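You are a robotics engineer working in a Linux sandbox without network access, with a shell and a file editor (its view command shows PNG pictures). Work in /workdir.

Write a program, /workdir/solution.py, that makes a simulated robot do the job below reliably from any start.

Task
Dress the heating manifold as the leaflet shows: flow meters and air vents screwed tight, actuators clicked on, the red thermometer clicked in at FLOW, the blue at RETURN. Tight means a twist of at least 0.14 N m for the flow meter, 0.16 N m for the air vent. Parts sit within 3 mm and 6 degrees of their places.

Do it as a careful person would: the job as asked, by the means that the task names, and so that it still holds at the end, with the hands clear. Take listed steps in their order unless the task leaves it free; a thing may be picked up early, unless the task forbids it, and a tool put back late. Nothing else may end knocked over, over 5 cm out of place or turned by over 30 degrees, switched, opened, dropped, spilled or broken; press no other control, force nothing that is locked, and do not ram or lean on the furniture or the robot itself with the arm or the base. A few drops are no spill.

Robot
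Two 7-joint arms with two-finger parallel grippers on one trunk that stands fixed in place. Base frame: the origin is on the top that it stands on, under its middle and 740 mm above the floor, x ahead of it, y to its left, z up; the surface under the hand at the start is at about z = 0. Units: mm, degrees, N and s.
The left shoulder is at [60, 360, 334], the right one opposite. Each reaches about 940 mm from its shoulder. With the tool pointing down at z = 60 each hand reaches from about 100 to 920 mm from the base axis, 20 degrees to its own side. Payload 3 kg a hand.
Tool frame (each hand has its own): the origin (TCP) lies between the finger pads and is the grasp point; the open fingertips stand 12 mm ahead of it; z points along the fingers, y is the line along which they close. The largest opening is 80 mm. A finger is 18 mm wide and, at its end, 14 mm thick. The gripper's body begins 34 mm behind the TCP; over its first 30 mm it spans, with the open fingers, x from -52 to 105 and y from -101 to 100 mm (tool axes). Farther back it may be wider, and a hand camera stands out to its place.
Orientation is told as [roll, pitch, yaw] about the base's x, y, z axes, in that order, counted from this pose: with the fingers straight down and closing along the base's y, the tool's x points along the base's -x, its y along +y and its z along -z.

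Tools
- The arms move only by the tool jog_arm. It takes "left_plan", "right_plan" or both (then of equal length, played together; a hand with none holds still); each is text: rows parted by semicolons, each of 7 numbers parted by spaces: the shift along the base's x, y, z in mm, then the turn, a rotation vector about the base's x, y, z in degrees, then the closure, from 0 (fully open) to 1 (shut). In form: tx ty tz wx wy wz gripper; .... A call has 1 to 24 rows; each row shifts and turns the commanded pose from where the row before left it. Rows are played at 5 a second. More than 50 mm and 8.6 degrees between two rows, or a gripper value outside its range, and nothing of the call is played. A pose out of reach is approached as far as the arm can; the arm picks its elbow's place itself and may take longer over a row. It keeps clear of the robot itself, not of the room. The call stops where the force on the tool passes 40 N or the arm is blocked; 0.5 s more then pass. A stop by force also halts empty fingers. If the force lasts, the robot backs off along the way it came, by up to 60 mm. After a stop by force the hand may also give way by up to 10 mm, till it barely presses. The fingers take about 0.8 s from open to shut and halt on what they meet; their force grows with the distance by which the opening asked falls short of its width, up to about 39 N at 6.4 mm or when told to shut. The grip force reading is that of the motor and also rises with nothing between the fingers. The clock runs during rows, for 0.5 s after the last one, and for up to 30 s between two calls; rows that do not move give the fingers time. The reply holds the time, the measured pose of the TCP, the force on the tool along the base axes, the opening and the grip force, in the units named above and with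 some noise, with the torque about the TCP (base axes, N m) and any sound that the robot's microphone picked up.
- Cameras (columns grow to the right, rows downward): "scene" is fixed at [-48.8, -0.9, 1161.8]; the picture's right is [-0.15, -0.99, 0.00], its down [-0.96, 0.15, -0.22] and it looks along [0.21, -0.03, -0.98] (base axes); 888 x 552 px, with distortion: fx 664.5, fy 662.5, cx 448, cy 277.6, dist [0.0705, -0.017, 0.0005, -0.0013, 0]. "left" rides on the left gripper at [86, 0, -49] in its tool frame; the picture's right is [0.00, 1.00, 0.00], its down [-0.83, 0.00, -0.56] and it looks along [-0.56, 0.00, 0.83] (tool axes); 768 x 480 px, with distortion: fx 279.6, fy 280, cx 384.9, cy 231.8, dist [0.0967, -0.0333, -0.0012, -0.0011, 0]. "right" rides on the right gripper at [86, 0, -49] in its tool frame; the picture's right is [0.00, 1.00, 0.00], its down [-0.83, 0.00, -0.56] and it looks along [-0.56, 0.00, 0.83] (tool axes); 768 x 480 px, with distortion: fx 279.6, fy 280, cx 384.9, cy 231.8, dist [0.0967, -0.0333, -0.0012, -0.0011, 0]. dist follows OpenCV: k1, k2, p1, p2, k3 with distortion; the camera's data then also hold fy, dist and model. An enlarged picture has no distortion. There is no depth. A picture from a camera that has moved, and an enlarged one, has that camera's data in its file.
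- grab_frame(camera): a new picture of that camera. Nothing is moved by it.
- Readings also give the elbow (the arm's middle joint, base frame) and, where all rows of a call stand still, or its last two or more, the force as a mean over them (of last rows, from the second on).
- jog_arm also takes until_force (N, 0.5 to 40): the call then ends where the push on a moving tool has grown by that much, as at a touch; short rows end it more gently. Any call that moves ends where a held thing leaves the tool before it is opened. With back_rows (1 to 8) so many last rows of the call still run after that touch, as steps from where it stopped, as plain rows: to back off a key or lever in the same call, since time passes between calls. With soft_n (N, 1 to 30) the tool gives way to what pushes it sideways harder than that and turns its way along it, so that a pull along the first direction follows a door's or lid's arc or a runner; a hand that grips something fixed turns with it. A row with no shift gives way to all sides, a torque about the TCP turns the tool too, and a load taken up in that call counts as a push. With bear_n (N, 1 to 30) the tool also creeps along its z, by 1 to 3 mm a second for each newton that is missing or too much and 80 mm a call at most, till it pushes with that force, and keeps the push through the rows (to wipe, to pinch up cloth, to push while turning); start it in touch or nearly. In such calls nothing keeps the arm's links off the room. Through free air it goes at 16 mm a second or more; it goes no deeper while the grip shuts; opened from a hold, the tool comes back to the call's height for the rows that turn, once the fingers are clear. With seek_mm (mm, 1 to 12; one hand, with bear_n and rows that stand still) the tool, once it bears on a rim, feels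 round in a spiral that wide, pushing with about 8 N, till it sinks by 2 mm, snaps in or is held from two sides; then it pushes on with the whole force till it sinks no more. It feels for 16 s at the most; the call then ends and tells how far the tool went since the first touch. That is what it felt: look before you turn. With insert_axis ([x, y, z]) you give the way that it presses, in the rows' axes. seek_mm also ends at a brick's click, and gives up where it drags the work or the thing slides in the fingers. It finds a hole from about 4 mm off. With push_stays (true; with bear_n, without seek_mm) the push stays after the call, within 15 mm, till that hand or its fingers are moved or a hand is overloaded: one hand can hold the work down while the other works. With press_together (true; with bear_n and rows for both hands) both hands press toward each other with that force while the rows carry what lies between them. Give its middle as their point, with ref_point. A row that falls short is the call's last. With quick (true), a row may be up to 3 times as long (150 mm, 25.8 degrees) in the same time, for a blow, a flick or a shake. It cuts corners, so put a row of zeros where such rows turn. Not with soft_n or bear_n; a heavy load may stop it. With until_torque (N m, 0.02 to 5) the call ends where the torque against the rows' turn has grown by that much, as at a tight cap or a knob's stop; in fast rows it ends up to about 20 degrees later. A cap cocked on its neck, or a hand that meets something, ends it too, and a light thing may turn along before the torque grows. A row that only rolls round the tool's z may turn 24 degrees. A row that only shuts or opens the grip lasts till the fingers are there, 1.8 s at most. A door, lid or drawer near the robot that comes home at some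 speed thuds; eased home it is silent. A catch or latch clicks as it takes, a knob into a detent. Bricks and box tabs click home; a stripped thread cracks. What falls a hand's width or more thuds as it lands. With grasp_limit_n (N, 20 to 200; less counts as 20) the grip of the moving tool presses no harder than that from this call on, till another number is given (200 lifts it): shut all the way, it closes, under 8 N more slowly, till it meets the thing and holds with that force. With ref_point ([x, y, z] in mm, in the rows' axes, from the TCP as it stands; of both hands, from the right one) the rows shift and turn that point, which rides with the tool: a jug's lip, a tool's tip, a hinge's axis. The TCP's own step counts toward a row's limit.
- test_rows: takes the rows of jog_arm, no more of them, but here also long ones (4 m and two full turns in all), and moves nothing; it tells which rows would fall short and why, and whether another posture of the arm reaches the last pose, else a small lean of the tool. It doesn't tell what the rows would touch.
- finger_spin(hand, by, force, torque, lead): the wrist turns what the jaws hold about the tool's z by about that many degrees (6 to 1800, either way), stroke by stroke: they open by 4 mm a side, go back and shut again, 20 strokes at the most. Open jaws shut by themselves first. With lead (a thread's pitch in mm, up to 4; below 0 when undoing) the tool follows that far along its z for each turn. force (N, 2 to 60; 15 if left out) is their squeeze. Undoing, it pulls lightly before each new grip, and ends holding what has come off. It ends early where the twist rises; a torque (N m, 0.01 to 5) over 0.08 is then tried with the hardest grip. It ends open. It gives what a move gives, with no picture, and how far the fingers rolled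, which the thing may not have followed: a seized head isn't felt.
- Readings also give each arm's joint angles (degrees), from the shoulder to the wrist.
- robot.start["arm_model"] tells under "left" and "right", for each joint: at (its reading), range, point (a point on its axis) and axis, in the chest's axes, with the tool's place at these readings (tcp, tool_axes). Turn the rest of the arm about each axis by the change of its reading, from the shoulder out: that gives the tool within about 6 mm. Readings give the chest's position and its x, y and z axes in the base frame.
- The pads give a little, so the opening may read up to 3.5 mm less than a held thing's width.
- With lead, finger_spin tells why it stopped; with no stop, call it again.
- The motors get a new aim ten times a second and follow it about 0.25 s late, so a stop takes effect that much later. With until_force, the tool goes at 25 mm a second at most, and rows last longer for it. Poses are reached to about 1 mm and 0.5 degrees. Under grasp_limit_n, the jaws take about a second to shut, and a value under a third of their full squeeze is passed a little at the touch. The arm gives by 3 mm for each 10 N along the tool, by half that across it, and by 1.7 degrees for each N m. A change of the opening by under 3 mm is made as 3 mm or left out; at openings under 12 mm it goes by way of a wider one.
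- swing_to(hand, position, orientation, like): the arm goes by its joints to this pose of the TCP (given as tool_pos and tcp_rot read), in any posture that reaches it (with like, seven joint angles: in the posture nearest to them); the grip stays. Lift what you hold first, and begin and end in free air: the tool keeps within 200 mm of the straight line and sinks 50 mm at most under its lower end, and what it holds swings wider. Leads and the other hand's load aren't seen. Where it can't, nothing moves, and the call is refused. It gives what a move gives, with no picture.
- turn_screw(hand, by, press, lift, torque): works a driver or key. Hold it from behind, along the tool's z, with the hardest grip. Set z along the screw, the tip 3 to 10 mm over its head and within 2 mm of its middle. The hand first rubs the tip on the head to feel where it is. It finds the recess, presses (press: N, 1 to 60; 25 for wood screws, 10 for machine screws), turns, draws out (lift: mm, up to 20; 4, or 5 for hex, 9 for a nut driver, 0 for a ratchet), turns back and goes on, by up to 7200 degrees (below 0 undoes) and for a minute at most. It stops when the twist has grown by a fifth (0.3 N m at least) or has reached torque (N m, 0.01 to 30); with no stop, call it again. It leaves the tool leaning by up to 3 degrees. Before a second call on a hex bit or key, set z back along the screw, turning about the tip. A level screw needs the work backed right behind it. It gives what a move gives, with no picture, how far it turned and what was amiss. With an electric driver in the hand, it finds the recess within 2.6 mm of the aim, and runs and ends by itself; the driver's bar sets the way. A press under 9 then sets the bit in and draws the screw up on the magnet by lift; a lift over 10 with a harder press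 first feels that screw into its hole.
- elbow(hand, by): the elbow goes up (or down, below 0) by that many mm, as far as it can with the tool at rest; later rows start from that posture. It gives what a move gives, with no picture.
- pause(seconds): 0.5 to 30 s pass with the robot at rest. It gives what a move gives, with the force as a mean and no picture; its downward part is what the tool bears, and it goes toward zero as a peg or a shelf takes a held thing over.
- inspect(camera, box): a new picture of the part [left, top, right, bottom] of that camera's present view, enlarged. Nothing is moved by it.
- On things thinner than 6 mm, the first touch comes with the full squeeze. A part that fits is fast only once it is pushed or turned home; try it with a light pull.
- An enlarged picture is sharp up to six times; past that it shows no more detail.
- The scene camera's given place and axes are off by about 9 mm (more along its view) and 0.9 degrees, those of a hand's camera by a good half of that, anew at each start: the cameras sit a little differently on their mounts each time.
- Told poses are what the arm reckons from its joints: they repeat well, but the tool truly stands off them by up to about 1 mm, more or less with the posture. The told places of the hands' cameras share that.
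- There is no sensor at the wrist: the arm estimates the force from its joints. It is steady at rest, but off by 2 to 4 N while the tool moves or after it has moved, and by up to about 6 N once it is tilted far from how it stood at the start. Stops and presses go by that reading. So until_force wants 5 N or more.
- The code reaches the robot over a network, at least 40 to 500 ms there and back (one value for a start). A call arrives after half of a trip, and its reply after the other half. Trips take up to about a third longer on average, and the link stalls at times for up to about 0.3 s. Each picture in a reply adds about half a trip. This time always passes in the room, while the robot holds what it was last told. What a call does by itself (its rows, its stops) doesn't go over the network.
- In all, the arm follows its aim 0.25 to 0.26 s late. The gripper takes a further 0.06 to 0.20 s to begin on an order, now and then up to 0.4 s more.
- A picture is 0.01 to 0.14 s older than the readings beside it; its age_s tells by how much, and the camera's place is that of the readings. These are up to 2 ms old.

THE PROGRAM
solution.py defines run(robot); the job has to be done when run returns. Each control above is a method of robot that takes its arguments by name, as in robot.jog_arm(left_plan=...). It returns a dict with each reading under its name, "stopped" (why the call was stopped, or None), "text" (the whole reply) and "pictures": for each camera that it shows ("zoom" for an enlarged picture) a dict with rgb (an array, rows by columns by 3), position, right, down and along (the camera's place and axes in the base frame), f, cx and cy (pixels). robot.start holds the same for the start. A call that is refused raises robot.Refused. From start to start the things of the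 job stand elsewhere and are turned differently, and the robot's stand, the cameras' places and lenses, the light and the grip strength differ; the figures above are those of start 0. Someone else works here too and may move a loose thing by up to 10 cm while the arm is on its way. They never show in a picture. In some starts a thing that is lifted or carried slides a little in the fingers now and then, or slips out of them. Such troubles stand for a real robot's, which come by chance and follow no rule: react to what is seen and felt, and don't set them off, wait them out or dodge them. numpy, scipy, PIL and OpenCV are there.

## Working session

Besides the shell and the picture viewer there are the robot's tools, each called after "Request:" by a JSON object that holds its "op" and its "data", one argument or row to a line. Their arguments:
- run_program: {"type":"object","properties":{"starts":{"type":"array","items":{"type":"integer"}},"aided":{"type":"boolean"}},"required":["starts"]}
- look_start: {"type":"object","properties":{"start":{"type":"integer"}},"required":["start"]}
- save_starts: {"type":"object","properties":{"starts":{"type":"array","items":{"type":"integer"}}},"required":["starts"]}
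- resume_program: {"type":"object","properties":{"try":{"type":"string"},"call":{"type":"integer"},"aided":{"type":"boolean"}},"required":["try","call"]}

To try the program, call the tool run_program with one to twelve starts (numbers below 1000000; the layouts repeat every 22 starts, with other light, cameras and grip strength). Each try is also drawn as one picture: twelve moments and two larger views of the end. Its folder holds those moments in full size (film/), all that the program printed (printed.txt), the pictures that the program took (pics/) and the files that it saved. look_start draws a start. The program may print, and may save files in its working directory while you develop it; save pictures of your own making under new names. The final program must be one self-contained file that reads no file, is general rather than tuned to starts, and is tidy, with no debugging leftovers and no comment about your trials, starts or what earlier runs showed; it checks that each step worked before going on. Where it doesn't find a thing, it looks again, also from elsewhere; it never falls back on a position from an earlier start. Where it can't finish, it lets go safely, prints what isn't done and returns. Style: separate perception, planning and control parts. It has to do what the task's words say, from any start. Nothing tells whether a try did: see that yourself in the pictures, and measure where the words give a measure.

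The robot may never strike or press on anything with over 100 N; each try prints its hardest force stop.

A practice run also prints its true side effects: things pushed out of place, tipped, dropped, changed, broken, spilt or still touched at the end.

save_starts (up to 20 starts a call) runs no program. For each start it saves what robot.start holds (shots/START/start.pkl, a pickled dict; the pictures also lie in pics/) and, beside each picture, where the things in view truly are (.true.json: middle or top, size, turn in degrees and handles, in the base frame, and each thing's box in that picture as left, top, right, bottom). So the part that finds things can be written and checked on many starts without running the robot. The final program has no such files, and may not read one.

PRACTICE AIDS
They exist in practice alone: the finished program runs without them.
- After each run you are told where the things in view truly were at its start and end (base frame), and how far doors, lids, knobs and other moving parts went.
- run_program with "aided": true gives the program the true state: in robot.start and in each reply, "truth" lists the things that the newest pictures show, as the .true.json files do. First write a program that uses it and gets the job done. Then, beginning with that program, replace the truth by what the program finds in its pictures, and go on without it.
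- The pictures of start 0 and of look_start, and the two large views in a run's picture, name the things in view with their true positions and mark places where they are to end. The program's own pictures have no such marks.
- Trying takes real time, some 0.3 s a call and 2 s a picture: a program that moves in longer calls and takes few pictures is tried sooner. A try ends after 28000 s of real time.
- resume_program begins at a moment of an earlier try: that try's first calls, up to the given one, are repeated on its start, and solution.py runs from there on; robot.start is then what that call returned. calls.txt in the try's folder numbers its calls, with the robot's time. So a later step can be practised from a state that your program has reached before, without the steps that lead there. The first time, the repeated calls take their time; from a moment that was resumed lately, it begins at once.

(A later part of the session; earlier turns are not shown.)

```bash
cd /workdir; cat src/75_handling.py src/80_job.py; cat dev/log.py dev/t_job.py dev/eval_plan.py dev/mk.sh dev/base.py
```

```text
class Handling:
    """One move of one part, each step of it checked by sight or by feel."""

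    PITCH = 1.5
    # The squeeze under which the fingers slip on a screwed part at about twice the twist that makes it tight.
    TIGHTENING = {METER: 200, VENT: 25}
    CLICKING = (ACTUATOR, *DIALS)

    def __init__(self, crew, move):
        self.crew, self.world, self.move = crew, crew.world, move
        self.arm, self.part, self.kind = crew.arms[move.side], move.part, move.part.kind
        self.stop, self.pick = move.pick, move.pick.tool

    def run(self):
        self._take()
        self._approach(self.move.put)
        if self.move.seat:
            self._fit(self.move.seat)
        else:
            self._put_down(self.move.goal)

    def recover(self):
        """After trouble: puts back what is held, frees the hand and looks at what lies round the place."""
        arm, place = self.arm, self.arm.pose.p
        if arm.opening == 0 and not arm.load:
            arm.open(self.stop.opening)
        if np.linalg.norm((place - self.stop.tool.p)[:2]) < 25 and place[2] < self.stop.hover.p[2] - 3:
            self._rise()
        if arm.load:
            self._approach(self.move.pick)
            self._lower(self.pick, 10)
            self._let_go(self.pick * self.move.grip.held)
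            place = self.pick.p
        self.crew.search_near(arm, place)

    def _close_up(self, shape, pose, but=(), screens=()):
        radius = np.hypot(shape.radius, shape.height / 2) + 12
        return self.arm.close_up(pose.at(shape.height / 2), radius, [*self.crew.screens(self.arm, but), *screens])

    def _approach(self, stop):
        self.stop = stop
        self.crew.travel(self.arm, stop.joints)
        self.arm.settle(stop.hover)

    def _rise(self):
        aim = self.arm.aim
        self.arm.line(Pose([*aim.p[:2], self.stop.hover.p[2]], aim.R))

    def _lower(self, target, force):
        """Goes down to a pose, unless something is in the way; returns how far short of it the tool stays."""
        self.arm.line(target, until_force=force)
        return self.arm.pose.p[2] - target.p[2]

    def _see_part(self):
        """Measures where the part rests under the hand."""
        part = self.part
        pose, score = locate_resting([self._close_up(self.kind, part.pose, [part])], self.kind, part.pose)
        if score < LIKELY:
            self.crew.doubt(part)
            raise Trouble(f"the {self.kind.name} is not where it was expected")
        part.pose = pose

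    def _take(self):
        arm, part, grip, stop = self.arm, self.part, self.move.grip, self.move.pick
        self.crew.take_turn(arm)
        arm.open(stop.opening)
        self._approach(stop)
        planned = Part(self.kind, part.pose)
        self._see_part()
        swing = np.eye(3) if part.pose.axis[2] > 0.95 else turn_onto(planned.pose.axis, part.pose.axis)
        self.pick = stop.tool.turned(swing, planned.middle).shifted(part.middle - planned.middle)
        arm.settle(self.pick.shifted((stop.rise - 8) * UP))
        if self._lower(self.pick, 14) > 2.5:
            raise Trouble(f"the fingers met something on their way to the {self.kind.name}")
        arm.grip()
        self.world.parts.remove(part)
        if not grip.width - 5 < arm.width < grip.straddle + 3:
            raise Trouble(f"the fingers did not close on the {self.kind.name}")
        arm.load = Load(part, grip.held, arm.width)
        self._rise()

    def _see_load(self):
        """Measures how the part sits in the fingers."""
        arm, tool = self.arm, self.arm.pose
        expected = tool * arm.load.held
        pose, score = locate_held(self._close_up(self.kind, expected), self.kind, expected, tool)
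        if score < LIKELY:
            raise Trouble(f"the {self.kind.name} does not sit in the fingers as it should")
        arm.load.held = tool.inverse() * pose

    def _tool_for(self, goal, share=1.0):
        """The pose of the tool that has the load at a goal and takes out a share of its lean; None if it has no room."""
        tool = self.stop.tool
        pose = tool * self.arm.load.held
        righting = turn(share * turn_vector(turn_onto(pose.axis, goal.axis)))
        tool = tool.turned(righting, pose.p).shifted(goal.p - pose.p)
        hand = tool(hand_points(round(self.arm.width + 4)))
        return tool if min(hand[:, 2].min(), Obstacles(self.world.things()).gap(hand)) > -2 else None

    def _let_go(self, pose):
        self.part.pose = pose
        self.world.parts.append(self.part)
        self.arm.open(self.stop.opening)
        self._rise()

    def _put_down(self, goal):
        self._see_load()
        tool = self._tool_for(goal) or self._tool_for(goal, 0.5) or self._tool_for(goal, 0) or self.stop.tool
        self.arm.settle(tool.shifted(25 * UP))
        if self._lower(tool.shifted(-0.5 * UP), 12) > 10:
            raise Trouble(f"something is in the way of putting the {self.kind.name} down")
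        self._let_go(goal)
        self._see_part()

    def _neighbours(self, seat):
        """The parts that share a seat's axis."""
        return [part for part in self.world.parts if part.pose.is_near(seat.base, 8, 180)]

    def _see_seat(self, seat):
        """The seat's pose as this arm's camera sees it."""
        arm = self.arm
        own = arm.manifold.pose * self.world.manifold.pose.inverse()
        load = [solid.moved(arm.pose * arm.load.held) for solid in self.kind.solids]
        view = self._close_up(seat.guide, own * seat.base, self._neighbours(seat), load)
        return (own * seat.pose).shifted(locate_guide(view, seat.guide, own * seat.base))

    def _height_over(self, pose):
        return (self.arm.pose * self.arm.load.held).p[2] - pose.p[2]

    def _insert(self, seat, pose):
        """Brings the part over or into its guide; tells whether it passed the rim."""
        arm, tool = self.arm, self._tool_for(pose.shifted(seat.drop * UP))
        if tool is None:
            raise Trouble(f"the {self.kind.name} has slid too far in the fingers")
        arm.settle(tool.shifted((seat.mouth - seat.drop + 6) * UP))
        if seat.drop:
            return self._lower(tool, 16) < 3
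        arm.push(8, 14)
        if self._height_over(pose) > seat.mouth - 2.5:
            arm.push(10, seek_mm=4)
        return self._height_over(pose) < seat.mouth - 2.5

    def _click(self):
        """Presses the part home; tells whether it snapped in."""
        for force in (16, 27, 34):
            if "snap" not in self.arm.link.heard:
                self.arm.push(force)
        return "snap" in self.arm.link.heard

    def _screw(self, pose, height):
        """Runs the part down its thread from a height, and tightens it until the fingers slip."""
        arm, grip = self.arm, self.move.grip
        arm.open(grip.width + 10)
        arm.settle(Pose(pose.at(grip.height + height), turn_onto(arm.aim.axis, -UP) @ arm.aim.R))
        if height > 1:
            arm.spin(360 * (height - 0.7) / self.PITCH, force=15, lead=self.PITCH)
        if not any(arm.spin(480, force=15, lead=self.PITCH, torque=0.25) for _ in range(2)):
            raise Trouble(f"the {self.kind.name} does not come tight")
        arm.settle(Pose(pose.at(grip.height), turn_onto(arm.aim.axis, -UP) @ arm.aim.R))
        arm.roll(min(0.0, arm.chain.high[6] - 110 - arm.joints[6]))
        arm.grip(self.TIGHTENING[self.kind])
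        arm.roll(90)

    def _see_fitted(self, seat, pose):
        """How far above its place the part stands."""
        seen, score = locate_fitted(self._close_up(self.kind, pose, self._neighbours(seat)), self.kind, pose)
        if score < LIKELY:
            self.crew.doubt(self.part)
            raise Trouble(f"the {seat.name} is not seen on its place")
        return seen.p[2] - pose.p[2]

    def _fit(self, seat):
        arm = self.arm
        for _ in range(3):
            self._see_load()
            pose = self._see_seat(seat)
            arm.link.heard = ""
            if self._insert(seat, pose) and (self.kind not in self.CLICKING or self._click()):
                break
            self._rise()
        else:
            raise Trouble(f"the {seat.name} does not go on")
        if self.kind in self.TIGHTENING:
            self._screw(pose, self._height_over(pose))
        self._let_go(seat.pose)
        if self._see_fitted(seat, pose) > 2:
            raise Trouble(f"the {seat.name} stands too high")
        self.part.seated, seat.part = True, self.part


# ======================================================================================
# The job
# ======================================================================================


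class Job:
    """Fills the seats one after the other."""

    MOVES_PER_SEAT = 12

    def __init__(self, robot):
        self.crew = Crew(robot)
        self.world, self.seats, self.failed = self.crew.world, [], []

    def _carry_out(self, move):
        """Makes a move; a pose of the tool at which things go wrong again is avoided from then on."""
        handling = Handling(self.crew, move)
        try:
            handling.run()
        except Trouble as trouble:
            print(f"Trying again: {trouble}.")
            tool = handling.stop.tool
            if isinstance(trouble, OutOfReach) or sum(tool.is_near(pose, 15, 12) for pose in self.failed) > 1:
                self.world.barred[move.side].append(tool)
            self.failed.append(tool)
            self._recover(handling)

    @staticmethod
    def _recover(handling):
        for _ in range(2):
            try:
                return handling.recover()
            except Trouble as trouble:
                print(f"Trying again: {trouble}.")
        return handling.recover()

    def _free_vents(self):
        """Moves air vents that the flow meters would bar the way to."""
        coming = [solid for seat in self.seats if seat.kind is METER for solid in Part(METER, seat.pose).solids]
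        seat = next(seat for seat in self.seats if seat.kind is VENT)
        for _ in range(3 * VENT.count):
            planner = Planner(self.world, seat, coming)
            moves = (planner.next_move([part]) for part in self.world.loose(VENT))
            move = next((move for move in moves if move and not move.seat), None)
            if move is None:
                return
            self._carry_out(move)

    def _fill(self, seat):
        searched = 0
        for _ in range(self.MOVES_PER_SEAT):
            parts = self.world.loose(seat.kind)
            move = Planner(self.world, seat).next_move(parts) if parts else None
            if move:
                self._carry_out(move)
                if seat.part:
                    return
            elif searched < 2:
                searched += 1
                self.crew.search_everywhere()
            else:
                raise Trouble(f"there is no {seat.kind.name} that the arms can get at")
        raise Trouble(f"the {seat.name} could not be fitted")

    def work(self):
        self.crew.survey()
        self.seats = leaflet_steps(self.world.manifold)
        self._free_vents()
        for seat in self.seats:
            self._fill(seat)

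    def withdraw(self):
        for arm in self.crew.arms.values():
            self.crew.park(arm)

    def report(self):
        left = [seat.name for seat in self.seats if not seat.part]
        print("The manifold is dressed." if self.seats and not left else f"Not done: {', '.join(left) or 'everything'}.")


def run(robot):
    job = Job(robot)
    for step in (job.work, job.withdraw):
        try:
            step()
        except Trouble as trouble:
            print(f"Giving up: {trouble}.")
    job.report()

# ---------------- development only ----------------
import pickle,time,os,json
np.set_printoptions(precision=1,suppress=True,linewidth=200)
LOG=open('log.txt','w'); NC=[0]; STATE={}
def log(*a): print(f'[{NC[0]}]',*a,file=LOG,flush=True)
_call=Link.__call__
def spy(self,name,**k):
    NC[0]+=1
    try: r=_call(self,name,**k)
    except Trouble as e:
        NC[0]-=1; log('REFUSED',name,k.get('hand'),k.get('position'),k.get('like'),'from',self.readings.get(str(k.get('hand'))+'_joint angles')); raise
    if r.get('truth'): STATE['truth']=r['truth']
    opts={a:b for a,b in k.items() if a not in('left_plan','right_plan','position','orientation','like','hand','camera','box','insert_axis')}
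    if 'time' in r:
        sd=k.get('hand') or ('left' if 'left_plan' in k else 'right')
        notes=[l for l in r['text'].split('\n') if l.strip() and not l.startswith(('left_','right_','time','chest','truth','stops so far','head pan')) and 'joints allow' not in l]
        if opts or r.get('stopped') or notes or 1: log('*' if opts or notes else ' ',name,sd[0],opts or '','t=%.0f'%r['time'],np.array(r[sd+'_tool_pos']),'F',np.array(r[sd+'_wrist_force']),'w',r[sd+'_grip_width'],'q7',r[sd+'_joint angles'][6],' | '.join(notes)[:400])
    return r
Link.__call__=spy
def wrap(name,fmt):
    f=globals()[name]
    def g(*a,**k):
        r=f(*a,**k); log(' ',name,fmt(a,r)); STATE.setdefault('seen',[]).append((NC[0],name,a,r)); dump_seen(name,a,r); return r
    globals()[name]=g
def dump_seen(name,a,r):
    v=a[0][0] if isinstance(a[0],list) else a[0]; shape=a[1]; P=r[0] if isinstance(r,tuple) else a[2].shifted(r)
    im=(255*(v.rgb/255.)**.8).astype('u1').copy(); px,seen=v.look(shape.edges(P,v.pose.p,1.5)[0])
    for u in px[seen]: cv2.circle(im,(int(u[0]*16),int(u[1]*16)),22,(0,255,0),-1,cv2.LINE_AA,4)
    cv2.imwrite(f'o{NC[0]:04d}_{name[7:]}.jpg',im[::-1,::-1,::-1]); STATE['seen'].clear()
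wrap('locate_resting',lambda a,r:f'{a[1].name} d={a[1].middle(r[0])-a[1].middle(a[2])} ang={angle_between(r[0].axis,a[2].axis):.1f} s={r[1]:.2f}')
wrap('locate_held',lambda a,r:f'd={(a[1].middle(r[0])-a[1].middle(a[2]))@a[3].R} ang={turn_vector(turn_onto(a[2].axis,r[0].axis))@a[3].R} s={r[1]:.2f}')
wrap('locate_guide',lambda a,r:f'd={r}')
wrap('locate_fitted',lambda a,r:f'{a[1].name} d={r[0].p-a[2].p} ang={angle_between(r[0].axis,UP):.1f} s={r[1]:.2f}')
KN={k.name:k for k in KINDS}
def save_state(c,seats=()):
    w=c.world; P=lambda p:(p.p,p.R)
    pickle.dump(dict(manifold=P(w.manifold.pose),leaflet=P(w.leaflet),parts=[(p.kind.name,*P(p.pose)) for p in w.parts],seated=[p.seated for p in w.parts],
      seats=[w.parts.index(s.part) if s.part in w.parts else None for s in seats],
      cams={h:(a.camera.error.p,a.camera.error.R,a.camera.table,*P(a.manifold.pose)) for h,a in c.arms.items()}),open('world.pkl' if not os.path.exists('world.pkl') else f'state{NC[0]:04d}.pkl','wb'))
def resumed(robot):
    """a crew in the state named in dev/resume.json"""
    if 'arm_model' in robot.start and robot.start['time']==0: return None,None
    R=json.load(open('/workdir/dev/resume.json')); s0=pickle.load(open(f"/workdir/shots/{R['start']%22}/start.pkl",'rb')); D=pickle.load(open('/workdir/runs/'+R['state'],'rb'))
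    for k in ('arm_model','chest position','chest axes'): robot.start.setdefault(k,s0[k])
    robot.start['pictures']=s0['pictures'] if 'left' not in robot.start.get('pictures',{}) else robot.start['pictures']; NC[0]=R['call']
    c=Crew(robot); w=c.world; w.manifold=Manifold(Pose(*D['manifold'])); w.leaflet=Pose(*D['leaflet']); w.surveyed=True
    w.parts=[Part(KN[n],Pose(p,Q),s) for (n,p,Q),s in zip(D['parts'],D.get('seated',[False]*30))]
    for h,a in c.arms.items():
        e=D['cams'][h]; a.camera.error=Pose(*e[:2]); a.camera.table=e[2]; a.manifold=Manifold(Pose(*e[3:]))
    seats=leaflet_steps(w.manifold)
    for s,i in zip(seats,D.get('seats',[])): s.part=None if i is None else w.parts[i]
    return c,seats
def truth_near(name,p):
    L=[t for t in STATE.get('truth',[]) if name in t['name']]
    return min(L,key=lambda t:np.linalg.norm(np.array(t['centre'][:2])-p[:2])) if L else None
import traceback
_carry=Job._carry_out
def carry(self,mv):
    save_state(self.crew,self.seats); g=mv.grip
    log('MOVE',mv.seat.name if mv.seat else mv.part.kind.name+(' ^' if mv.goal.axis[2]>.99 else ' ~'),mv.side,f'h{g.height} t{g.tilt} s{g.skew} e{int(g.endwise)}',mv.part.middle,'->',mv.part.kind.middle(mv.goal),f'cost {mv.pick.cost:.1f} {mv.put.cost:.1f} cpu {time.process_time():.0f}')
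    _carry(self,mv)
Job._carry_out=carry
_T=Trouble.__init__
def _ti(self,*a): _T(self,*a); log('TROUBLE',*a)
Trouble.__init__=_ti
_rc=Crew._recount
def rc(self,*a,**k):
    old=list(self.world.parts); _rc(self,*a,**k)
    log('RECOUNT gone',[(p.kind.name,p.middle.round().tolist()) for p in old if p not in self.world.parts],'new',[(p.kind.name,p.middle.round().tolist()) for p in self.world.parts if p not in old] if old else len(self.world.parts),'missing',[k.name for k in self.world.missing()])
Crew._recount=rc
if os.path.exists('/workdir/dev/hook.py'): exec(open('/workdir/dev/hook.py').read())
def run(robot):
    c,seats=resumed(robot); job=Job(robot)
    try:
        if c is None: job.work()
        else:
            job.crew,job.world,job.seats=c,c.world,seats
            if not any(s.part for s in seats): job._free_vents()
            for seat in seats:
                if not seat.part: job._fill(seat)
    except Trouble as t: print('Giving up',t); log(traceback.format_exc())
    try: job.withdraw()
    except Trouble as t: print('withdraw',t)
    job.report(); print('calls',NC[0],'t',job.crew.link.readings['time'],'cpu',round(time.process_time()))
exec(open('/workdir/dev/off.py').read())
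from multiprocessing import Pool
def world_of(f):
    D=pickle.load(open(f,'rb')); s=start(D['start']%22)
    w=World({h:Chain(s['arm_model'][h],Pose(s['chest position'],np.transpose(s['chest axes']))) for h in HANDS})
    w.manifold=Manifold(Pose(*D['manifold'])); w.leaflet=Pose(*D['leaflet']); w.surveyed=True; w.joints={h:w.parked(h) for h in HANDS}
    w.parts=[Part([k for k in KINDS if k.name==n][0],Pose(p,R)) for n,p,R in D['parts']]
    for p in w.parts:
        t=angle_between(p.pose.axis,UP)
        if t<20: p.pose=Pose([*p.middle[:2],6*(p.kind in DIALS)])
        elif t>70: p.pose=p.kind.resting(p.middle,direction(heading_of(p.pose.axis),p.kind.lying))
    return w
def show(w,mv):
    c=max(mv.pick.cost,mv.put.cost); sd=mv.side; k=mv.part.kind
    w.joints[other(sd)]=w.parked(other(sd))
    r1=Router(w,sd,hand_points(round(mv.pick.opening))).route(w.joints[sd],mv.pick.joints)
    r2=Router(w,sd,np.vstack([hand_points(mv.grip.width),load_points(k,mv.grip.held)]),[mv.part]).route(mv.pick.joints,mv.put.joints); w.joints[sd]=mv.put.joints
    r3=Router(w,sd,hand_points(round(mv.put.opening))).route(w.joints[sd],w.parked(sd))
    mv.part.pose=mv.goal; mv.part.seated=bool(mv.seat)
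    return ' '+sd[0].upper()+(k.name.split()[-1][0] if k not in DIALS else 'T')+('' if mv.seat else '^' if mv.goal.axis[2]>.99 else '~')+(f'{mv.grip.tilt:g}' if mv.grip.tilt else '')+('e' if mv.grip.endwise else '')+(f's{mv.grip.skew:g}' if mv.grip.skew else '')+(f'({mv.pick.cost:.1f},{mv.put.cost:.1f})' if c>1.5 else '')+''.join(f'!R{i}' for i,r in enumerate((r1,r2,r3),1) if r is None)
def desc(L): return str([(p.middle.round().astype(int).tolist()[:2],round(heading_of(p.pose.axis)),round(angle_between(p.pose.axis,UP))) for p in L])
def one(f):
    w=world_of(f); o=os.path.basename(f)[:-4]+': '; t0=time.time(); worst=0; S=leaflet_steps(w.manifold)
    coming=[x for s in S[:4] for x in Part(s.kind,s.pose).solids]
    for p in w.loose(VENT):
        for _ in range(3):
            mv=Planner(w,S[4],coming).next_move([p])
            if mv is None: o+=' **NO early '+desc([p]); break
            if mv.seat: break
            o+=show(w,mv)
    o+=' |'
    for seat in S:
        for _ in range(3):
            if not w.loose(seat.kind): o+=' missing'; break
            t=time.time(); mv=Planner(w,seat).next_move(w.loose(seat.kind)); worst=max(worst,time.time()-t)
            if mv is None: o+=f' **NO {seat.name} '+desc(w.loose(seat.kind)); break
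            o+=show(w,mv)
            if mv.seat: break
    return o+f'  [{time.time()-t0:.0f}s max {worst:.0f}s]'
if __name__=='__main__':
    fs=sorted(glob.glob('/workdir/dev/worlds/*.pkl'),key=lambda f:int(os.path.basename(f)[:-4]))
    with Pool(2) as p:
        for o in p.imap(one,[f for f in fs if len(sys.argv)<2 or os.path.basename(f)[:-4] in sys.argv]): print(o,flush=True)
#!/bin/bash
# mk.sh tail.py : library parts plus a tail -> solution.py
cd /workdir; cat src/[0-8]*.py "$@" > solution.py; python3 -m py_compile solution.py
import numpy as np, cv2, pickle
from scipy.spatial.transform import Rotation as Rot
R0=np.diag([-1.,1,-1])
def rot_of(rpy): return Rot.from_euler('xyz',rpy,degrees=True).as_matrix()@R0
def rpy_of(R): return Rot.from_matrix(R@R0.T).as_euler('xyz',degrees=True)
def rv(v): return Rot.from_rotvec(np.radians(v)).as_matrix()
class A:
    def __init__(s,robot):
        s.r=robot; s.last=robot.start; s.g={'left':0.,'right':0.}
    def pose(s,h): return np.array(s.last[h+'_tool_pos']),rot_of(s.last[h+'_tcp_rot'])
    def go(s,h,p,R=None,g=None,step=40,**k):
        p0,Ra=s.pose(h); R=Ra if R is None else R
        if g is not None: s.g[h]=g
        w=np.degrees(Rot.from_matrix(R@Ra.T).as_rotvec()); d=np.array(p)-p0
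        n=int(max(1,np.ceil(np.linalg.norm(d)/step),np.ceil(np.linalg.norm(w)/8)))
        row=' '.join('%.3f'%x for x in [*(d/n),*(w/n),s.g[h]])
        while n>0:
            m=min(n,24); n-=m
            s.last=s.r.jog_arm(**{h+'_plan':';'.join([row]*m)},**k)
            if s.last['stopped']: print('STOP',s.last['stopped']); break
        return s.last
def zoom(a,h,P,rad):
    p0,R=a.pose(h); c=p0+R@np.array([86,0,-49.]); al=R@np.array([-.562,0,.827]); dn=R@np.array([-.827,0,-.562]); rt=R[:,1]
    q=np.array(P)-c; z=q@al; f=279.6
    u=f*(q@rt)/z+384.9; v=f*(q@dn)/z+231.8; r=f*rad/z
    return a.r.inspect(camera=h,box=[int(max(0,u-1.6*r)),int(max(0,v-r)),int(min(768,u+1.6*r)),int(min(480,v+r))])
def look(a,h,P,yaw,el,dist,rad):
    R=rv([0,0,yaw])@rv([0,el-56,0])@R0
    al=R@np.array([-.562,0,.827]); c=np.array(P)-al*dist
    p=c-R@np.array([86,0,-49])
    a.go(h,p,R); a.go(h,p,R); print(p.round(),a.last[h+'_tool_pos'],a.last[h+'_joint angles'])
    return zoom(a,h,P,rad)
```

```bash
cd /workdir; ls runs | tail -20; cat dev/lg.sh dev/L dev/off.py | head -110; cat dev/t_x.py; cat dev/resume.json; ls dev
```

```text
025_start6
025_start7
026_start22
026_start23
026_start25
027_start28
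027_start29
027_start33
027_start34
027_start36
028_start37
028_start39
028_start41
028_start42
028_start43
029_start23
030_start23
031_start23
032_start23
033_start23
#!/bin/bash
# lg.sh RUN [pattern] : the gist of a run's log
grep -E "${2:-MOVE|TROUBLE|RECOUNT|REFUSED|stopped|heard}" /workdir/runs/$1*/log.txt | sed -E 's/; the commanded pose.*//; s/np.float64//g' | cut -c1-${3:-200}
#!/bin/bash
awk -v a=$2 -v b=$3 '{n=substr($1,2)+0} n>=a&&n<=b' /workdir/runs/$1*/log.txt | sed -E 's/; the commanded pose.*//; s/np.float64//g' | grep -v REFUSED| cut -c1-${4:-190}
"""offline helpers"""
import glob,json,os,pickle,time,sys
from PIL import Image
exec(''.join(open(f).read() for f in sorted(glob.glob('/workdir/src/[0-8]*.py'))))
np.set_printoptions(precision=2,suppress=True,linewidth=170)
def pic(f):
    j=json.load(open(f[:-4]+'.json')); j['rgb']=np.array(Image.open(f).convert('RGB')); return j
def load(f,cam,screens=(),opening=80):
    v=View(pic(f),cam); tool=v.told*HAND_CAMERA.inverse(); v.name=os.path.basename(f)
    v.screens=[s.moved(tool) for s in fingers(opening)+HAND[:1]]+STAND+list(screens); return v
def draw(v,bodies,solids=(),gamma=.8,up=1):
    im=(255*(v.rgb/255.)**gamma).astype('u1'); im=cv2.resize(im,None,fx=up,fy=up,interpolation=cv2.INTER_CUBIC)
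    def dots(P,col):
        px,seen=v.look(P)
        for u in (px[seen]+.5)*up-.5: cv2.circle(im,(int(u[0]*16),int(u[1]*16)),10,col,-1,cv2.LINE_AA,4)
    for shape,pose in bodies: dots(shape.edges(pose,v.pose.p,max(1,3/up/v.scale(pose.p)))[0],(0,255,0))
    for s in solids:
        P=s.surface(4); L=np.abs(s.pose.local(P))/s.half
        dots(P[(((L>.999).sum(1)>=2) if not s.cylinder else (L[:,2]>.999)&(np.hypot(L[:,0],L[:,1])>.99))&(P[:,2]>-1)],(255,0,255))
    return im
def mont(ims,cols,scale=1,out='/workdir/v/m.png',rot=True):
    ims=[cv2.resize(i[::-1,::-1] if rot else i,None,fx=scale,fy=scale,interpolation=cv2.INTER_AREA) for i in ims]; h=max(i.shape[0] for i in ims); w=max(i.shape[1] for i in ims)
    M=np.zeros((h*-(-len(ims)//cols),w*cols,3),'u1')
    for k,i in enumerate(ims): M[k//cols*h:k//cols*h+i.shape[0],k%cols*w:k%cols*w+i.shape[1]]=i
    Image.fromarray(M).save(out)
def start(n): return pickle.load(open(f'/workdir/shots/{n}/start.pkl','rb'))
class Fake:
    """kinematic stand-in for the robot"""
    class Refused(Exception): pass
    def __init__(s,n):
        s.start=start(n); s.r={k:v for k,v in s.start.items() if k not in('pictures','arm_model')}; s.n=0
        s.ch={h:Chain(s.start['arm_model'][h],Pose(s.start['chest position'],np.transpose(s.start['chest axes']))) for h in HANDS}
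    def swing_to(s,hand,position,orientation,like):
        s.n+=1; s.r=dict(s.r); s.r.update({hand+'_tool_pos':position,hand+'_tcp_rot':orientation,hand+'_joint angles':like}); return s.r
    def jog_arm(s,**k): return s.r
    def grab_frame(s,camera): print('   pic',camera,np.round(s.r[camera+'_tool_pos']),np.round(s.r[camera+'_tcp_rot']),np.round(s.r[camera+'_joint angles']),s.n); return {'pictures':s.start['pictures']}
    def inspect(s,camera,box): return {'pictures':{'zoom':s.start['pictures'][camera]}}
def survey_of(d):
    """calibrated views of a survey run"""
    cams={h:Camera() for h in HANDS}; W=[];Z=[]; last=None
    for f in sorted(glob.glob(d+'/pics/*.png')):
        k=f[:-4].split('_')[-1]
        if '/000_' in f or k=='scene': continue
        if k=='zoom': Z.append(load(f,cams[last]))
        else: last=k; W.append(load(f,cams[k]))
    Z=Z[:-1]
    for h in HANDS: learn_table(cams[h],[v for v in W if v.camera is cams[h]])
    m0=find_manifold(W); ms={h:calibrate(c,[v for v in W+Z if v.camera is c],m0) for h,c in cams.items()}
    for h in HANDS: cams[h].m=ms[h]
    a,b=ms.values(); m=Manifold(Pose((a.pose.p+b.pose.p)/2,turn(UP*(heading_of(a.pose.R[:,0]+b.pose.R[:,0])))))
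    for v in W+Z: v.screens+=m.solids; v.__dict__.pop('depth',None)
    lf=find_leaflet(W,m)
    for v in W+Z: v.screens.append(Leaflet.solid(lf)); v.__dict__.pop('depth',None)
    return W,Z,m,lf,cams,pickle.load(open(d+'/truth.pkl','rb'))
def cached(d):
    f='/tmp/cache_'+os.path.basename(d)+'.pkl'
    if not os.path.exists(f):
        W,Z,m,lf,cams,T=survey_of(d); pickle.dump(([(v.name,[h for h in HANDS if cams[h] is v.camera][0]) for v in W+Z],len(W),(m.pose.p,m.pose.R),(lf.p,lf.R),{h:(c.error.p,c.error.R,c.table) for h,c in cams.items()},T),open(f,'wb'))
    names,n,m,lf,cs,T=pickle.load(open(f,'rb')); m=Manifold(Pose(*m)); lf=Pose(*lf); cams={h:Camera() for h in HANDS}
    for h,c in cams.items(): c.error=Pose(*cs[h][:2]); c.table=cs[h][2]
    V=[load(d+'/pics/'+k,cams[h],m.solids+[Leaflet.solid(lf)]) for k,h in names]
    return V[:n],V[n:],m,lf,cams,T
SURVEYS=sorted(glob.glob('/workdir/runs/019_*')+glob.glob('/workdir/runs/020_*'))
def truth_error(kind,pose,T):
    c=[t for t in T if kind.name in t['name']]
    if not c: return None
    t=min(c,key=lambda t:np.linalg.norm(kind.middle(pose)-t['centre'])); d=kind.middle(pose)-t['centre']
    return d,angle_between(pose.axis,direction(t['yaw'],t['tilt']))
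def found(d):
    return [([k for k in KINDS if k.name==n][0],Pose(p,R)) for n,p,R in pickle.load(open('/tmp/found_'+os.path.basename(d)+'.pkl','rb'))]
def crop(v,k,P,size=200,r=55,dots=True):
    c=k.middle(P); u=v.look(c[None])[0][0]; h=r*v.scale(c); up=size/2/h
    A=np.array([[up,0,size/2-up*u[0]],[0,up,size/2-up*u[1]]])
    im=cv2.warpAffine((255*(v.rgb/255.)**.8).astype('u1'),A,(size,size),flags=cv2.INTER_CUBIC)
    if dots:
        px,seen=v.look(k.edges(P,v.pose.p,r*8/size)[0])
        for w in px[seen]@A[:,:2].T+A[:,2]: cv2.circle(im,(int(w[0]*16),int(w[1]*16)),8,(0,255,0),-1,cv2.LINE_AA,4)
    return im
import re
def run(robot):
    c,seats=resumed(robot); a=c.arms['left']; a.opening=42.5; a.line(a.aim.shifted(80*UP)); rng=np.random.default_rng(1); out=[]; why={}
    for side in HANDS:
        a=c.arms[side]; c.take_turn(a); a.open(46)
        c.travel(a,a.chain.solve(Pose([330,100 if side=='left' else -100,260],TOOL_DOWN))); a.jog([STILL]); c.note_postures()
        n=0
        while n<330:
            base=np.array([[60,360,0],[60,-360,0],[0,0,0]][n%3],float); way=direction(rng.uniform(-110,110)); z=rng.choice([12,20,40,100])
            R=turn(direction(rng.uniform(0,360))*rng.choice([0,0,15,30,45]))@turn(UP*rng.uniform(-170,170))@TOOL_DOWN
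            far=Pose(base+way*(290 if n%3<2 else 230)+z*UP,R)
            q=a.chain.solve(far); q2=a.chain.solve(far.shifted(-way*130))
            if q is None or q2 is None or max(a.chain.awkwardness(q),a.chain.awkwardness(q2))>1.8 or np.abs(q-a.joints)[[2,4,6]].max()>130: n+=rng.random()<.1; continue
            n+=1; rows=[a.pose.offset_to(far.shifted((260-z)*UP)),np.r_[0,0,z-260,0,0,0]]+[np.r_[-way*9,0,0,0]]*22
            try: t=robot.test_rows(**{side+'_plan':';'.join(' '.join(f'{v:.2f}' for v in (*r,0.425)) for r in rows)})['text']
            except robot.Refused as e: t='refused '+str(e)
            m=re.search(r'\(row (\d+): ([^;]*);',t); k=re.sub(r'\d+','',m[2]) if m else t[:30]; why[k]=why.get(k,0)+1
            if m and int(m[1])>2:
                P=far.shifted(-way*9*(int(m[1])-2.5)); out.append((side,m[2],P.p,P.R,dict(c.world.joints)))
    pickle.dump(out,open('probe.pkl','wb')); print(why,len(out))
{"start":23,"state":"026_start23/state0318.pkl","call":326}
L
base.py
collect.py
d_left0.npy
d_left0b.npy
eval_find.py
eval_held.py
eval_plan.py
fit0.py
fit_manifold.py
held_cases.py
jm.py
lathe_tmp.py
lg.sh
log.py
meas.py
mk.sh
mont.py
off.py
overlay_fix.py
resume.json
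see.py
shape_fit.py
sub.py
t_j.py
t_job.py
t_mech.py
t_pos.py
t_survey.py
t_x.py
why.py
why2.py
worlds
x_base.py
```

```bash
cd /workdir; grep -n -A3 "finger_spin" runs/026_start22/log.txt | cut -c1-420 | head -70; echo; grep -n "MOVE\|TROUBLE\|Giving" runs/026_start23/log.txt | cut -c1-200 | head -40
```

```text
125:[140] * finger_spin r {'by': 942, 'force': 15, 'lead': 1.5} t=271 [375.1 -15.3 110.9] F [1.  0.5 1. ] w 25.6 q7 85.4 head pan, tilt: [-2.4, 65.3] | fingers rolled: 942.0 | strokes: 6
126:[141] * finger_spin r {'by': 480, 'force': 15, 'lead': 1.5, 'torque': 0.25} t=303 [375.4 -15.  110.1] F [-0.4  0.9  0.4] w 25.6 q7 24.6 head pan, tilt: [-2.4, 65.3] | fingers rolled: 116.0 | strokes: 4 | stopped: the twist at the wrist rose to the torque asked for
127-[142] * jog_arm r  t=304 [374.5 -15.9 110.1] F [ 0.7 -0.8  0.6] w 25.6 q7 24.6 head pan, tilt: [-2.4, 65.3]
128-[143] * jog_arm r  t=305 [374.4 -15.2 110.1] F [-0.1  0.2 -0.4] w 25.6 q7 6.1 head pan, tilt: [-2.4, 65.3]
129-[144] * jog_arm r {'grasp_limit_n': 200} t=306 [374.7 -15.5 110.1] F [ 0.9 -0.4 -0.4] w 15.4 q7 6.0 head pan, tilt: [-2.4, 65.3]
--
182:[195] * finger_spin l {'by': 994, 'force': 15, 'lead': 1.5} t=444 [374.7 -65.  111.9] F [1.3 1.5 1.7] w 25.6 q7 -156.8 head pan, tilt: [-2.4, 65.3] | fingers rolled: 994.0 | strokes: 7
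183:[196] * finger_spin l {'by': 480, 'force': 15, 'lead': 1.5, 'torque': 0.25} t=477 [375.3 -64.9 113.1] F [-1.   2.7 -0.7] w 25.6 q7 -82.7 head pan, tilt: [-2.4, 65.3] | fingers rolled: 79.0 | strokes: 4 | stopped: the twist at the wrist rose to the torque asked for
184-[197] * jog_arm l  t=478 [375.2 -65.9 110.5] F [-1.   2.7 -0.4] w 25.6 q7 -82.3 head pan, tilt: [-2.4, 65.3]
185-[198] * jog_arm l  t=479 [375.2 -65.8 110.5] F [-1.   3.  -0.3] w 25.6 q7 -82.3 head pan, tilt: [-2.4, 65.3]
186-[199] * jog_arm l {'grasp_limit_n': 200} t=480 [375.1 -65.1 110.3] F [-2.6  4.6  0.1] w 15.6 q7 -82.4 head pan, tilt: [-2.4, 65.3]
--
255:[265] * finger_spin r {'by': 841, 'force': 15, 'lead': 1.5} t=635 [ 375.  -115.   109.9] F [ 0.5  1.8 -0.8] w 25.6 q7 -61.1 head pan, tilt: [-2.4, 65.3] | fingers rolled: 841.0 | strokes: 7
256:[266] * finger_spin r {'by': 480, 'force': 15, 'lead': 1.5, 'torque': 0.25} t=661 [ 374.9 -115.2  108.4] F [-0.8  2.2  0.3] w 25.2 q7 13.1 head pan, tilt: [-2.4, 65.3] | fingers rolled: 252.0 | strokes: 4 | stopped: the twist at the wrist rose to the torque asked for
257-[267] * jog_arm r  t=662 [ 375.  -115.1  110.3] F [ 0.5  1.6 -0.4] w 25.2 q7 13.8 head pan, tilt: [-2.4, 65.3]
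258-[268] * jog_arm r  t=663 [ 374.6 -116.   110.2] F [ 0.1  1.  -0.1] w 25.2 q7 4.9 head pan, tilt: [-2.4, 65.3]
259-[269] * jog_arm r {'grasp_limit_n': 200} t=664 [ 374.5 -115.7  110.3] F [0.1 0.9 0.1] w 15.6 q7 4.9 head pan, tilt: [-2.4, 65.3]
--
375:[380] * finger_spin r {'by': 921, 'force': 15, 'lead': 1.5} t=892 [ 375.3 -164.8  110.6] F [-0.1  0.7  0.2] w 25.6 q7 12.4 head pan, tilt: [-2.4, 65.3] | fingers rolled: 921.0 | strokes: 7
376:[381] * finger_spin r {'by': 480, 'force': 15, 'lead': 1.5, 'torque': 0.25} t=924 [ 375.  -165.4  109.4] F [ 0.3  0.5 -1. ] w 25.4 q7 -3.4 head pan, tilt: [-2.4, 65.3] | fingers rolled: 162.0 | strokes: 4 | stopped: the twist at the wrist rose to the torque asked for
377-[382] * jog_arm r  t=925 [ 374.8 -165.4  110.5] F [ 0.5  1.1 -1.1] w 25.4 q7 -3.9 head pan, tilt: [-2.4, 65.3]
378-[383] * jog_arm r  t=926 [ 374.8 -165.4  110.4] F [ 0.5  1.2 -1. ] w 25.4 q7 -3.9 head pan, tilt: [-2.4, 65.3]
379-[384] * jog_arm r {'grasp_limit_n': 200} t=927 [ 374.8 -165.4  110.5] F [ 0.4  1.3 -0.8] w 15.4 q7 -3.9 head pan, tilt: [-2.4, 65.3]
--
407:[411] * finger_spin l {'by': 1100, 'force': 15, 'lead': 1.5} t=1038 [ 375.1 -230.5  104.4] F [0.1 0.8 1.4] w 48.4 q7 -195.1 head pan, tilt: [-2.4, 65.3] | fingers rolled: 1030.0 | strokes: 7
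408:[412] * finger_spin l {'by': 480, 'force': 15, 'lead': 1.5, 'torque': 0.25} t=1064 [ 374.8 -230.9  103.9] F [-0.3  0.8  0.8] w 48.4 q7 -30.8 head pan, tilt: [-2.4, 65.3] | fingers rolled: 47.0 | strokes: 2 | stopped: the twist at the wrist rose to the torque asked for
409-[413] * jog_arm l  t=1065 [ 375.4 -230.7  104.1] F [-0.7  0.4  1. ] w 48.4 q7 -30.4 head pan, tilt: [-2.4, 65.3]
410-[414] * jog_arm l  t=1066 [ 375.5 -230.6  104.1] F [-0.7  0.3  0.6] w 48.4 q7 -30.4 head pan, tilt: [-2.4, 65.3]
411-[415] * jog_arm l {'grasp_limit_n': 25} t=1068 [ 374.9 -230.5  104. ] F [-3.6  1.3  1.7] w 31.4 q7 -30.4 head pan, tilt: [-2.4, 65.3]
--
466:[468] * finger_spin l {'by': 1162, 'force': 15, 'lead': 1.5} t=1225 [ 284.7 -230.5  105.7] F [-0.8  2.7 -0.1] w 48.4 q7 -192.8 head pan, tilt: [-2.4, 65.3] | fingers rolled: 990.0 | strokes: 7
467:[469] * finger_spin l {'by': 480, 'force': 15, 'lead': 1.5, 'torque': 0.25} t=1259 [ 285.  -229.9  105.7] F [-0.6  0.8  0. ] w 48.4 q7 -9.1 head pan, tilt: [-2.4, 65.3] | fingers rolled: 87.0 | strokes: 4 | stopped: the twist at the wrist rose to the torque asked for
468-[470] * jog_arm l  t=1260 [ 285.2 -229.9  103.3] F [-0.6  1.4  0.5] w 48.4 q7 -9.6 head pan, tilt: [-2.4, 65.3]
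469-[471] * jog_arm l  t=1261 [ 285.2 -229.9  103.4] F [-0.5  1.5  0.6] w 48.4 q7 -9.6 head pan, tilt: [-2.4, 65.3]
470-[472] * jog_arm l {'grasp_limit_n': 25} t=1263 [ 285.1 -229.9  103.4] F [-0.4  1.5  0.4] w 31.6 q7 -9.6 head pan, tilt: [-2.4, 65.3]

35:[52] MOVE flow meter 1 right h44 t0.0 s0.0 e0 [293.1  88.9  28. ] -> [325.2 -63.7  94.5] cost 0.0 0.1 cpu 53
64:[80] MOVE flow meter ^ right h42 t72 s0 e0 [256.1 191.7  11. ] -> [180. 200.  28.] cost 0.2 0.3 cpu 58
84:[99] MOVE flow meter 2 right h44 t0.0 s0.0 e0 [179.5 200.   28. ] -> [ 325.2 -113.7   94.5] cost 0.4 0.1 cpu 61
116:[130] MOVE flow meter ^ left h42 t72 s0 e0 [352.7 107.7  11. ] -> [480. 400.  28.] cost 0.7 0.3 cpu 65
142:[155] MOVE flow meter 3 left h44 t0.0 s0.0 e0 [479.9 399.6  28. ] -> [ 325.2 -163.7   94.5] cost 0.1 0.0 cpu 68
176:[188] MOVE flow meter ~ right h46 t-70 s0 e0 [225.9  86.6  11. ] -> [180. 150.  11.] cost 0.7 0.1 cpu 83
191:[203] TROUBLE swing_to was refused: it found no way there; nothing moved
194:[205] TROUBLE swing_to was refused: it found no way there; nothing moved
204:[213] MOVE flow meter ^ right h42 t72 s0 e0 [180.  150.4  11. ] -> [380. 300.  28.] cost 0.2 0.6 cpu 97
206:[215] TROUBLE swing_to was refused: it found no way there; nothing moved
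208:[216] TROUBLE swing_to was refused: it found no way there; nothing moved
211:[218] TROUBLE swing_to was refused: it found no way there; nothing moved
214:[220] TROUBLE swing_to was refused: it found no way there; nothing moved
217:[222] TROUBLE swing_to was refused: it found no way there; nothing moved
220:[224] TROUBLE swing_to was refused: it found no way there; nothing moved
223:[226] TROUBLE swing_to was refused: it found no way there; nothing moved
226:[228] TROUBLE swing_to was refused: it found no way there; nothing moved
229:[230] TROUBLE swing_to was refused: it found no way there; nothing moved
232:[232] TROUBLE swing_to was refused: it found no way there; nothing moved
235:[234] TROUBLE swing_to was refused: it found no way there; nothing moved
256:[253] MOVE flow meter 4 left h44 t0.0 s0.0 e0 [379.9 299.8  28. ] -> [ 325.2 -213.7   94.5] cost 0.9 0.0 cpu 101
292:[288] MOVE air vent at FLOW left h37 t0.0 s0.0 e0 [ 404.3 -193.1   27. ] -> [ 325.3 -278.7   93.5] cost 0.1 0.1 cpu 106
323:[318] MOVE air vent at RETURN left h37 t0.0 s0.0 e0 [ 416.5 -283.9   27. ] -> [ 235.3 -278.8   93.5] cost 0.2 0.1 cpu 110
335:[330] TROUBLE swing_to was refused: it found no way there; nothing moved
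338:[332] TROUBLE swing_to was refused: it found no way there; nothing moved
352:[344] TROUBLE the air vent does not come tight
428:[457] TROUBLE there is no air vent that the arms can get at
```

```bash
cd /workdir; dev/L 026_start23 333 346 330; for r in 029 030 031 032; do echo == $r; ls runs/${r}_start23; head -c 3500 runs/${r}_start23/printed.txt; done
```

```text
[333]   jog_arm l  t=1046 [ 235.  -278.9  162.2] F [ 2.5  0.5 -2.6] w 31.7 q7 -128.6 
[334]   jog_arm l  t=1048 [ 235.1 -278.9  161.9] F [ 2.5  0.6 -2.7] w 31.7 q7 -128.6 
[335]   locate_held d=[0.6 0.6 0.1] ang=[0.4 0.5 0. ] s=0.60
[336]   locate_guide d=[-0.  -0.4 -0. ]
[337]   jog_arm l  t=1052 [ 234.9 -278.8  120.3] F [ 2.  -0.9 -1.6] w 31.7 q7 -128.5 
[338] * jog_arm l {'bear_n': 8} t=1055 [ 235.2 -279.1  107.9] F [0.7 1.5 8.7] w 31.7 q7 -128.2 
[339]   jog_arm l  t=1057 [ 235.2 -279.   107.8] F [ 1.9 -2.8  0.5] w 42.5 q7 -128.2 
[340]   jog_arm l  t=1058 [ 235.  -279.2  103.4] F [0.6 0.2 0.1] w 42.5 q7 -127.7 
[341]   jog_arm l  t=1060 [ 235.1 -279.1  107.9] F [ 3.  -0.4 -0.2] w 42.5 q7 -127.7 
[342] * finger_spin l {'by': 856, 'force': 15, 'lead': 1.5} t=1063 [ 235.1 -279.2  107.8] F [ 3.  -0.2 -0.2] w 31.7 q7 -127.7 fingers rolled: 0.0 | strokes: 0 | stopped: the wrist has no room to roll
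[343] * finger_spin l {'by': 480, 'force': 15, 'lead': 1.5, 'torque': 0.25} t=1066 [ 235.1 -279.2  107.8] F [ 3.  -0.4 -0.2] w 31.7 q7 -127.7 fingers rolled: 0.0 | strokes: 0 | stopped: the wrist has no room to roll
[344] * finger_spin l {'by': 480, 'force': 15, 'lead': 1.5, 'torque': 0.25} t=1068 [ 235.1 -279.2  107.8] F [ 3.1 -0.3 -0.1] w 31.7 q7 -127.7 fingers rolled: 0.0 | strokes: 0 | stopped: the wrist has no room to roll
[344] TROUBLE the air vent does not come tight
[345]   jog_arm l  t=1070 [ 234.9 -279.3  162.6] F [ 1.5 -2.7 -0.8] w 31.7 q7 -128.3 
[346]   swing_to l  t=1072 [ 328.4 -224.8  214.3] F [ 0.7 -2.   0.4] w 31.7 q7 -85.6 
== 029
calls.txt
film
film.png
log.txt
pics
printed.txt
solution.py
range7 -205.0 115.0 x axis [-0.9  0.   0.5]
1 every row is in reach
-1 left hand would fall short: row 14, 16, 17, 18, 19, 20, 21, 22, 23, 24 (row 14: joint 4 at its end (1 is at the shoulder); short by 2.0 mm and 8.0 degrees; another posture of the arm reaches the last pose)
[(-90, 60), (-60, 60), (-30, 60), (0, 60), (30, 60), (60, 60), (90, 60), (120, 60), (150, 60), (180, 60), (210, 60), (240, 60), (270, 60)]
90 -0.09 0.04 0.035 [ 2.4  0.7 -0.2] -51.4 ([325.0, -280.0, 93.0], -47.0, 0)
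180 0.022 -0.128 -0.119 [ 1.5 -1.6  1.8] -50.8 
270 0.016 -0.009 0.005 [ 2.4 -0.6 -0.2] -51.0 
360 -0.035 0.028 0.036 [ 0.  -0.6  1.4] -51.4 
450 0.025 0.052 0.062 [2.  1.  1.8] -51.4 
540 0.007 0.047 0.056 [ 1.7 -1.9  0.4] -51.6 
630 0.004 0.005 -0.065 [ 1.5 -1.1  1.4] -51.3 
720 -0.052 -0.078 -0.064 [ 0.7 -0.8  1.1] -51.2 
810 -0.041 -0.072 -0.076 [ 0.5 -0.5  1.4] -51.3 
900 -0.014 0.039 0.038 [ 1.  -1.5  0.7] -51.6 ([325.0, -280.0, 93.0], -47.0, 0)
990 0.028 0.039 0.041 [ 1.6 -0.5  1.4] -51.6 ([325.0, -280.0, 93.0], -47.0, 0)
1080 0.011 0.03 0.025 [ 1.4 -1.2  2.4] -52.0 ([325.0, -280.0, 93.0], -47.0, 0)
1170 0.154 -0.083 0.084 [ 1.5 -2.4  1.2] -51.1 ([325.0, -280.0, 93.0], -47.0, 0)
== 030
calls.txt
film
film.png
log.txt
printed.txt
solution.py
[ 235.4 -279.2  108.9] [  64.1   36.9   11.7  100.5  -10.1   44.  -127. ] x axis [ 0.9 -0.5 -0. ]
1 left hand would fall short: row 2, 3, 4, 5, 6, 7, 8, 9, 10, 11, 12, 13, 14, 15, 16, 17, 18, 19, 20, 21, 22, 23, 24 (row 2: the arm would meet the robot's body; short by 0.0 mm and 4.0 degrees; another posture of the arm reaches the last pose)
-1 left hand would fall short: row 15, 16, 17, 18, 19, 20, 21, 22, 23, 24 (row 15: the arm would meet the robot's body; short by 0.0 mm and 6.0 degrees; another posture of the arm reaches the last pose)
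[(-90, 42), (-60, 42), (-30, 42), (0, 42), (30, 26), (60, 29), (90, 42), (120, 17), (150, 27), (180, 42), (210, 26), (240, 29), (270, 42)]
-127 42 ['fingers rolled: 0.0', 'strokes: 0', 'stopped: the wrist has no room to roll']
-138 32 ['fingers rolled: 0.0', 'strokes: 0', 'stopped: the wrist has no room to roll']
-138 32 ['fingers rolled: 0.0', 'strokes: 0', 'stopped: the wrist has no room to roll']
-138 32 ['fingers rolled: 0.0', 'strokes: 0', 'stopped: the wrist has no room to roll']
-138 32 ['fingers rolled: 0.0', 'strokes: 0', 'stopped: the wrist has no room to roll']
-138 31 ['fingers rolled: 0.0', 'strokes: 0', 'stopped: the wrist has no room to roll']
-138 31 ['fingers rolled: 0.0', 'strokes: 0', 'stopped: the wrist has no room to roll']
-138 31 ['fingers rolled: 0.0', 'strokes: 0', 'stopped: the wrist has no room to roll']
-138 31 ['fingers rolled: 0.0', 'strokes: 0', 'stopped: the wrist has no room to roll']
== 031
calls.txt
film
film.png
log.txt
printed.txt
solution.py
-113 42 ['fingers rolled: 0.0', 'strokes: 0', 'stopped: the wrist has no room to roll'] -113.3 [ 235.2 -279.   108.7]
-99 41 ['fingers rolled: 0.0', 'strokes: 0', 'stopped: the wrist has no room to roll'] -99.4 [ 234.6 -279.4  108.8]
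-86 42 ['fingers rolled: 0.0', 'strokes: 0', 'stopped: the wrist has no room to roll'] -85.8 [ 235.2 -279.4  109.1]
-70 42 ['fingers rolled: 200.0', 'strokes: 7'] -94.6 [ 234.4 -279.1  107.6]
-80 42 ['fingers rolled: 200.0', 'strokes: 4'] -46.3 [ 234.8 -279.3  107.1]
-33 42 ['fingers rolled: 200.0', 'strokes: 4'] -52.3 [ 234.9 -279.3  106.2]
-38 40 ['fingers rolled: 200.0', 'strokes: 4'] -57.7 [ 235.3 -279.   105.7]
== 032
calls.txt
film
film.png
log.txt
pics
printed.txt
solution.py
0 27 0.1 [ 2.   0.8 -0.4] stopped in row 3 (left hand): the torque grew by the amount asked; the (98.0, -132.0, 0) 
1 81 0.13 [ 1.9  2.  -0.9] None (97.0, 138.0, 0) 
2 48 0.16 [ 1.1 -2.2 -0.3] stopped in row 5 (left hand): the torque grew by the amount asked; the (97.0, 84.0, 0) 
3 81 0.03 [1.9 0.7 1. ] None (97.0, -7.0, 0) 
4 74 0.13 [ 2.9  0.2 -1.3] None (96.0, -89.0, 0) 
5 66 0.13 [ 3.2 -1.3 -1.7] stopped in row 6 (left hand): the torque grew by the amount asked; the (96.0, -162.0, 0) 
6 60 0.08 [2.9 0.6 1.1] None (96.0, 131.0, 0) 
7 55 0.16 [ 1.3 -2.6 -0.2] None (96.0, 71.0, 0) 
8 49 0.13 [ 2.2  1.  -1.3] None (95.0, 17.0, 0) 
9 45 0.03 [ 2.  -0.6 -0.7] None (95.0, -32.0, 0) 
10 41 0.2 [ 3.9 -0.9 -3.2] None (95.0, -78.0, 0) 
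11 37 0.06 [ 3.8 -1.8 -1.3] None (95.0, -119.0, 0) 
12 33 0.09 [ 1.1 -1.5  0.1] None (95.0, -156.0, 0) 
13 31 0.05 [ 3.2 -3.9 -4. ] None (94.0, 171.0, 0) 
14 27 0.18 [ 0.5 -1.8 -2. ] None (94.0, 140.0, 0) 
15 26 0.02 [ 1.5 -3.4 -1.7] None (94.0, 112.0, 0) 
```

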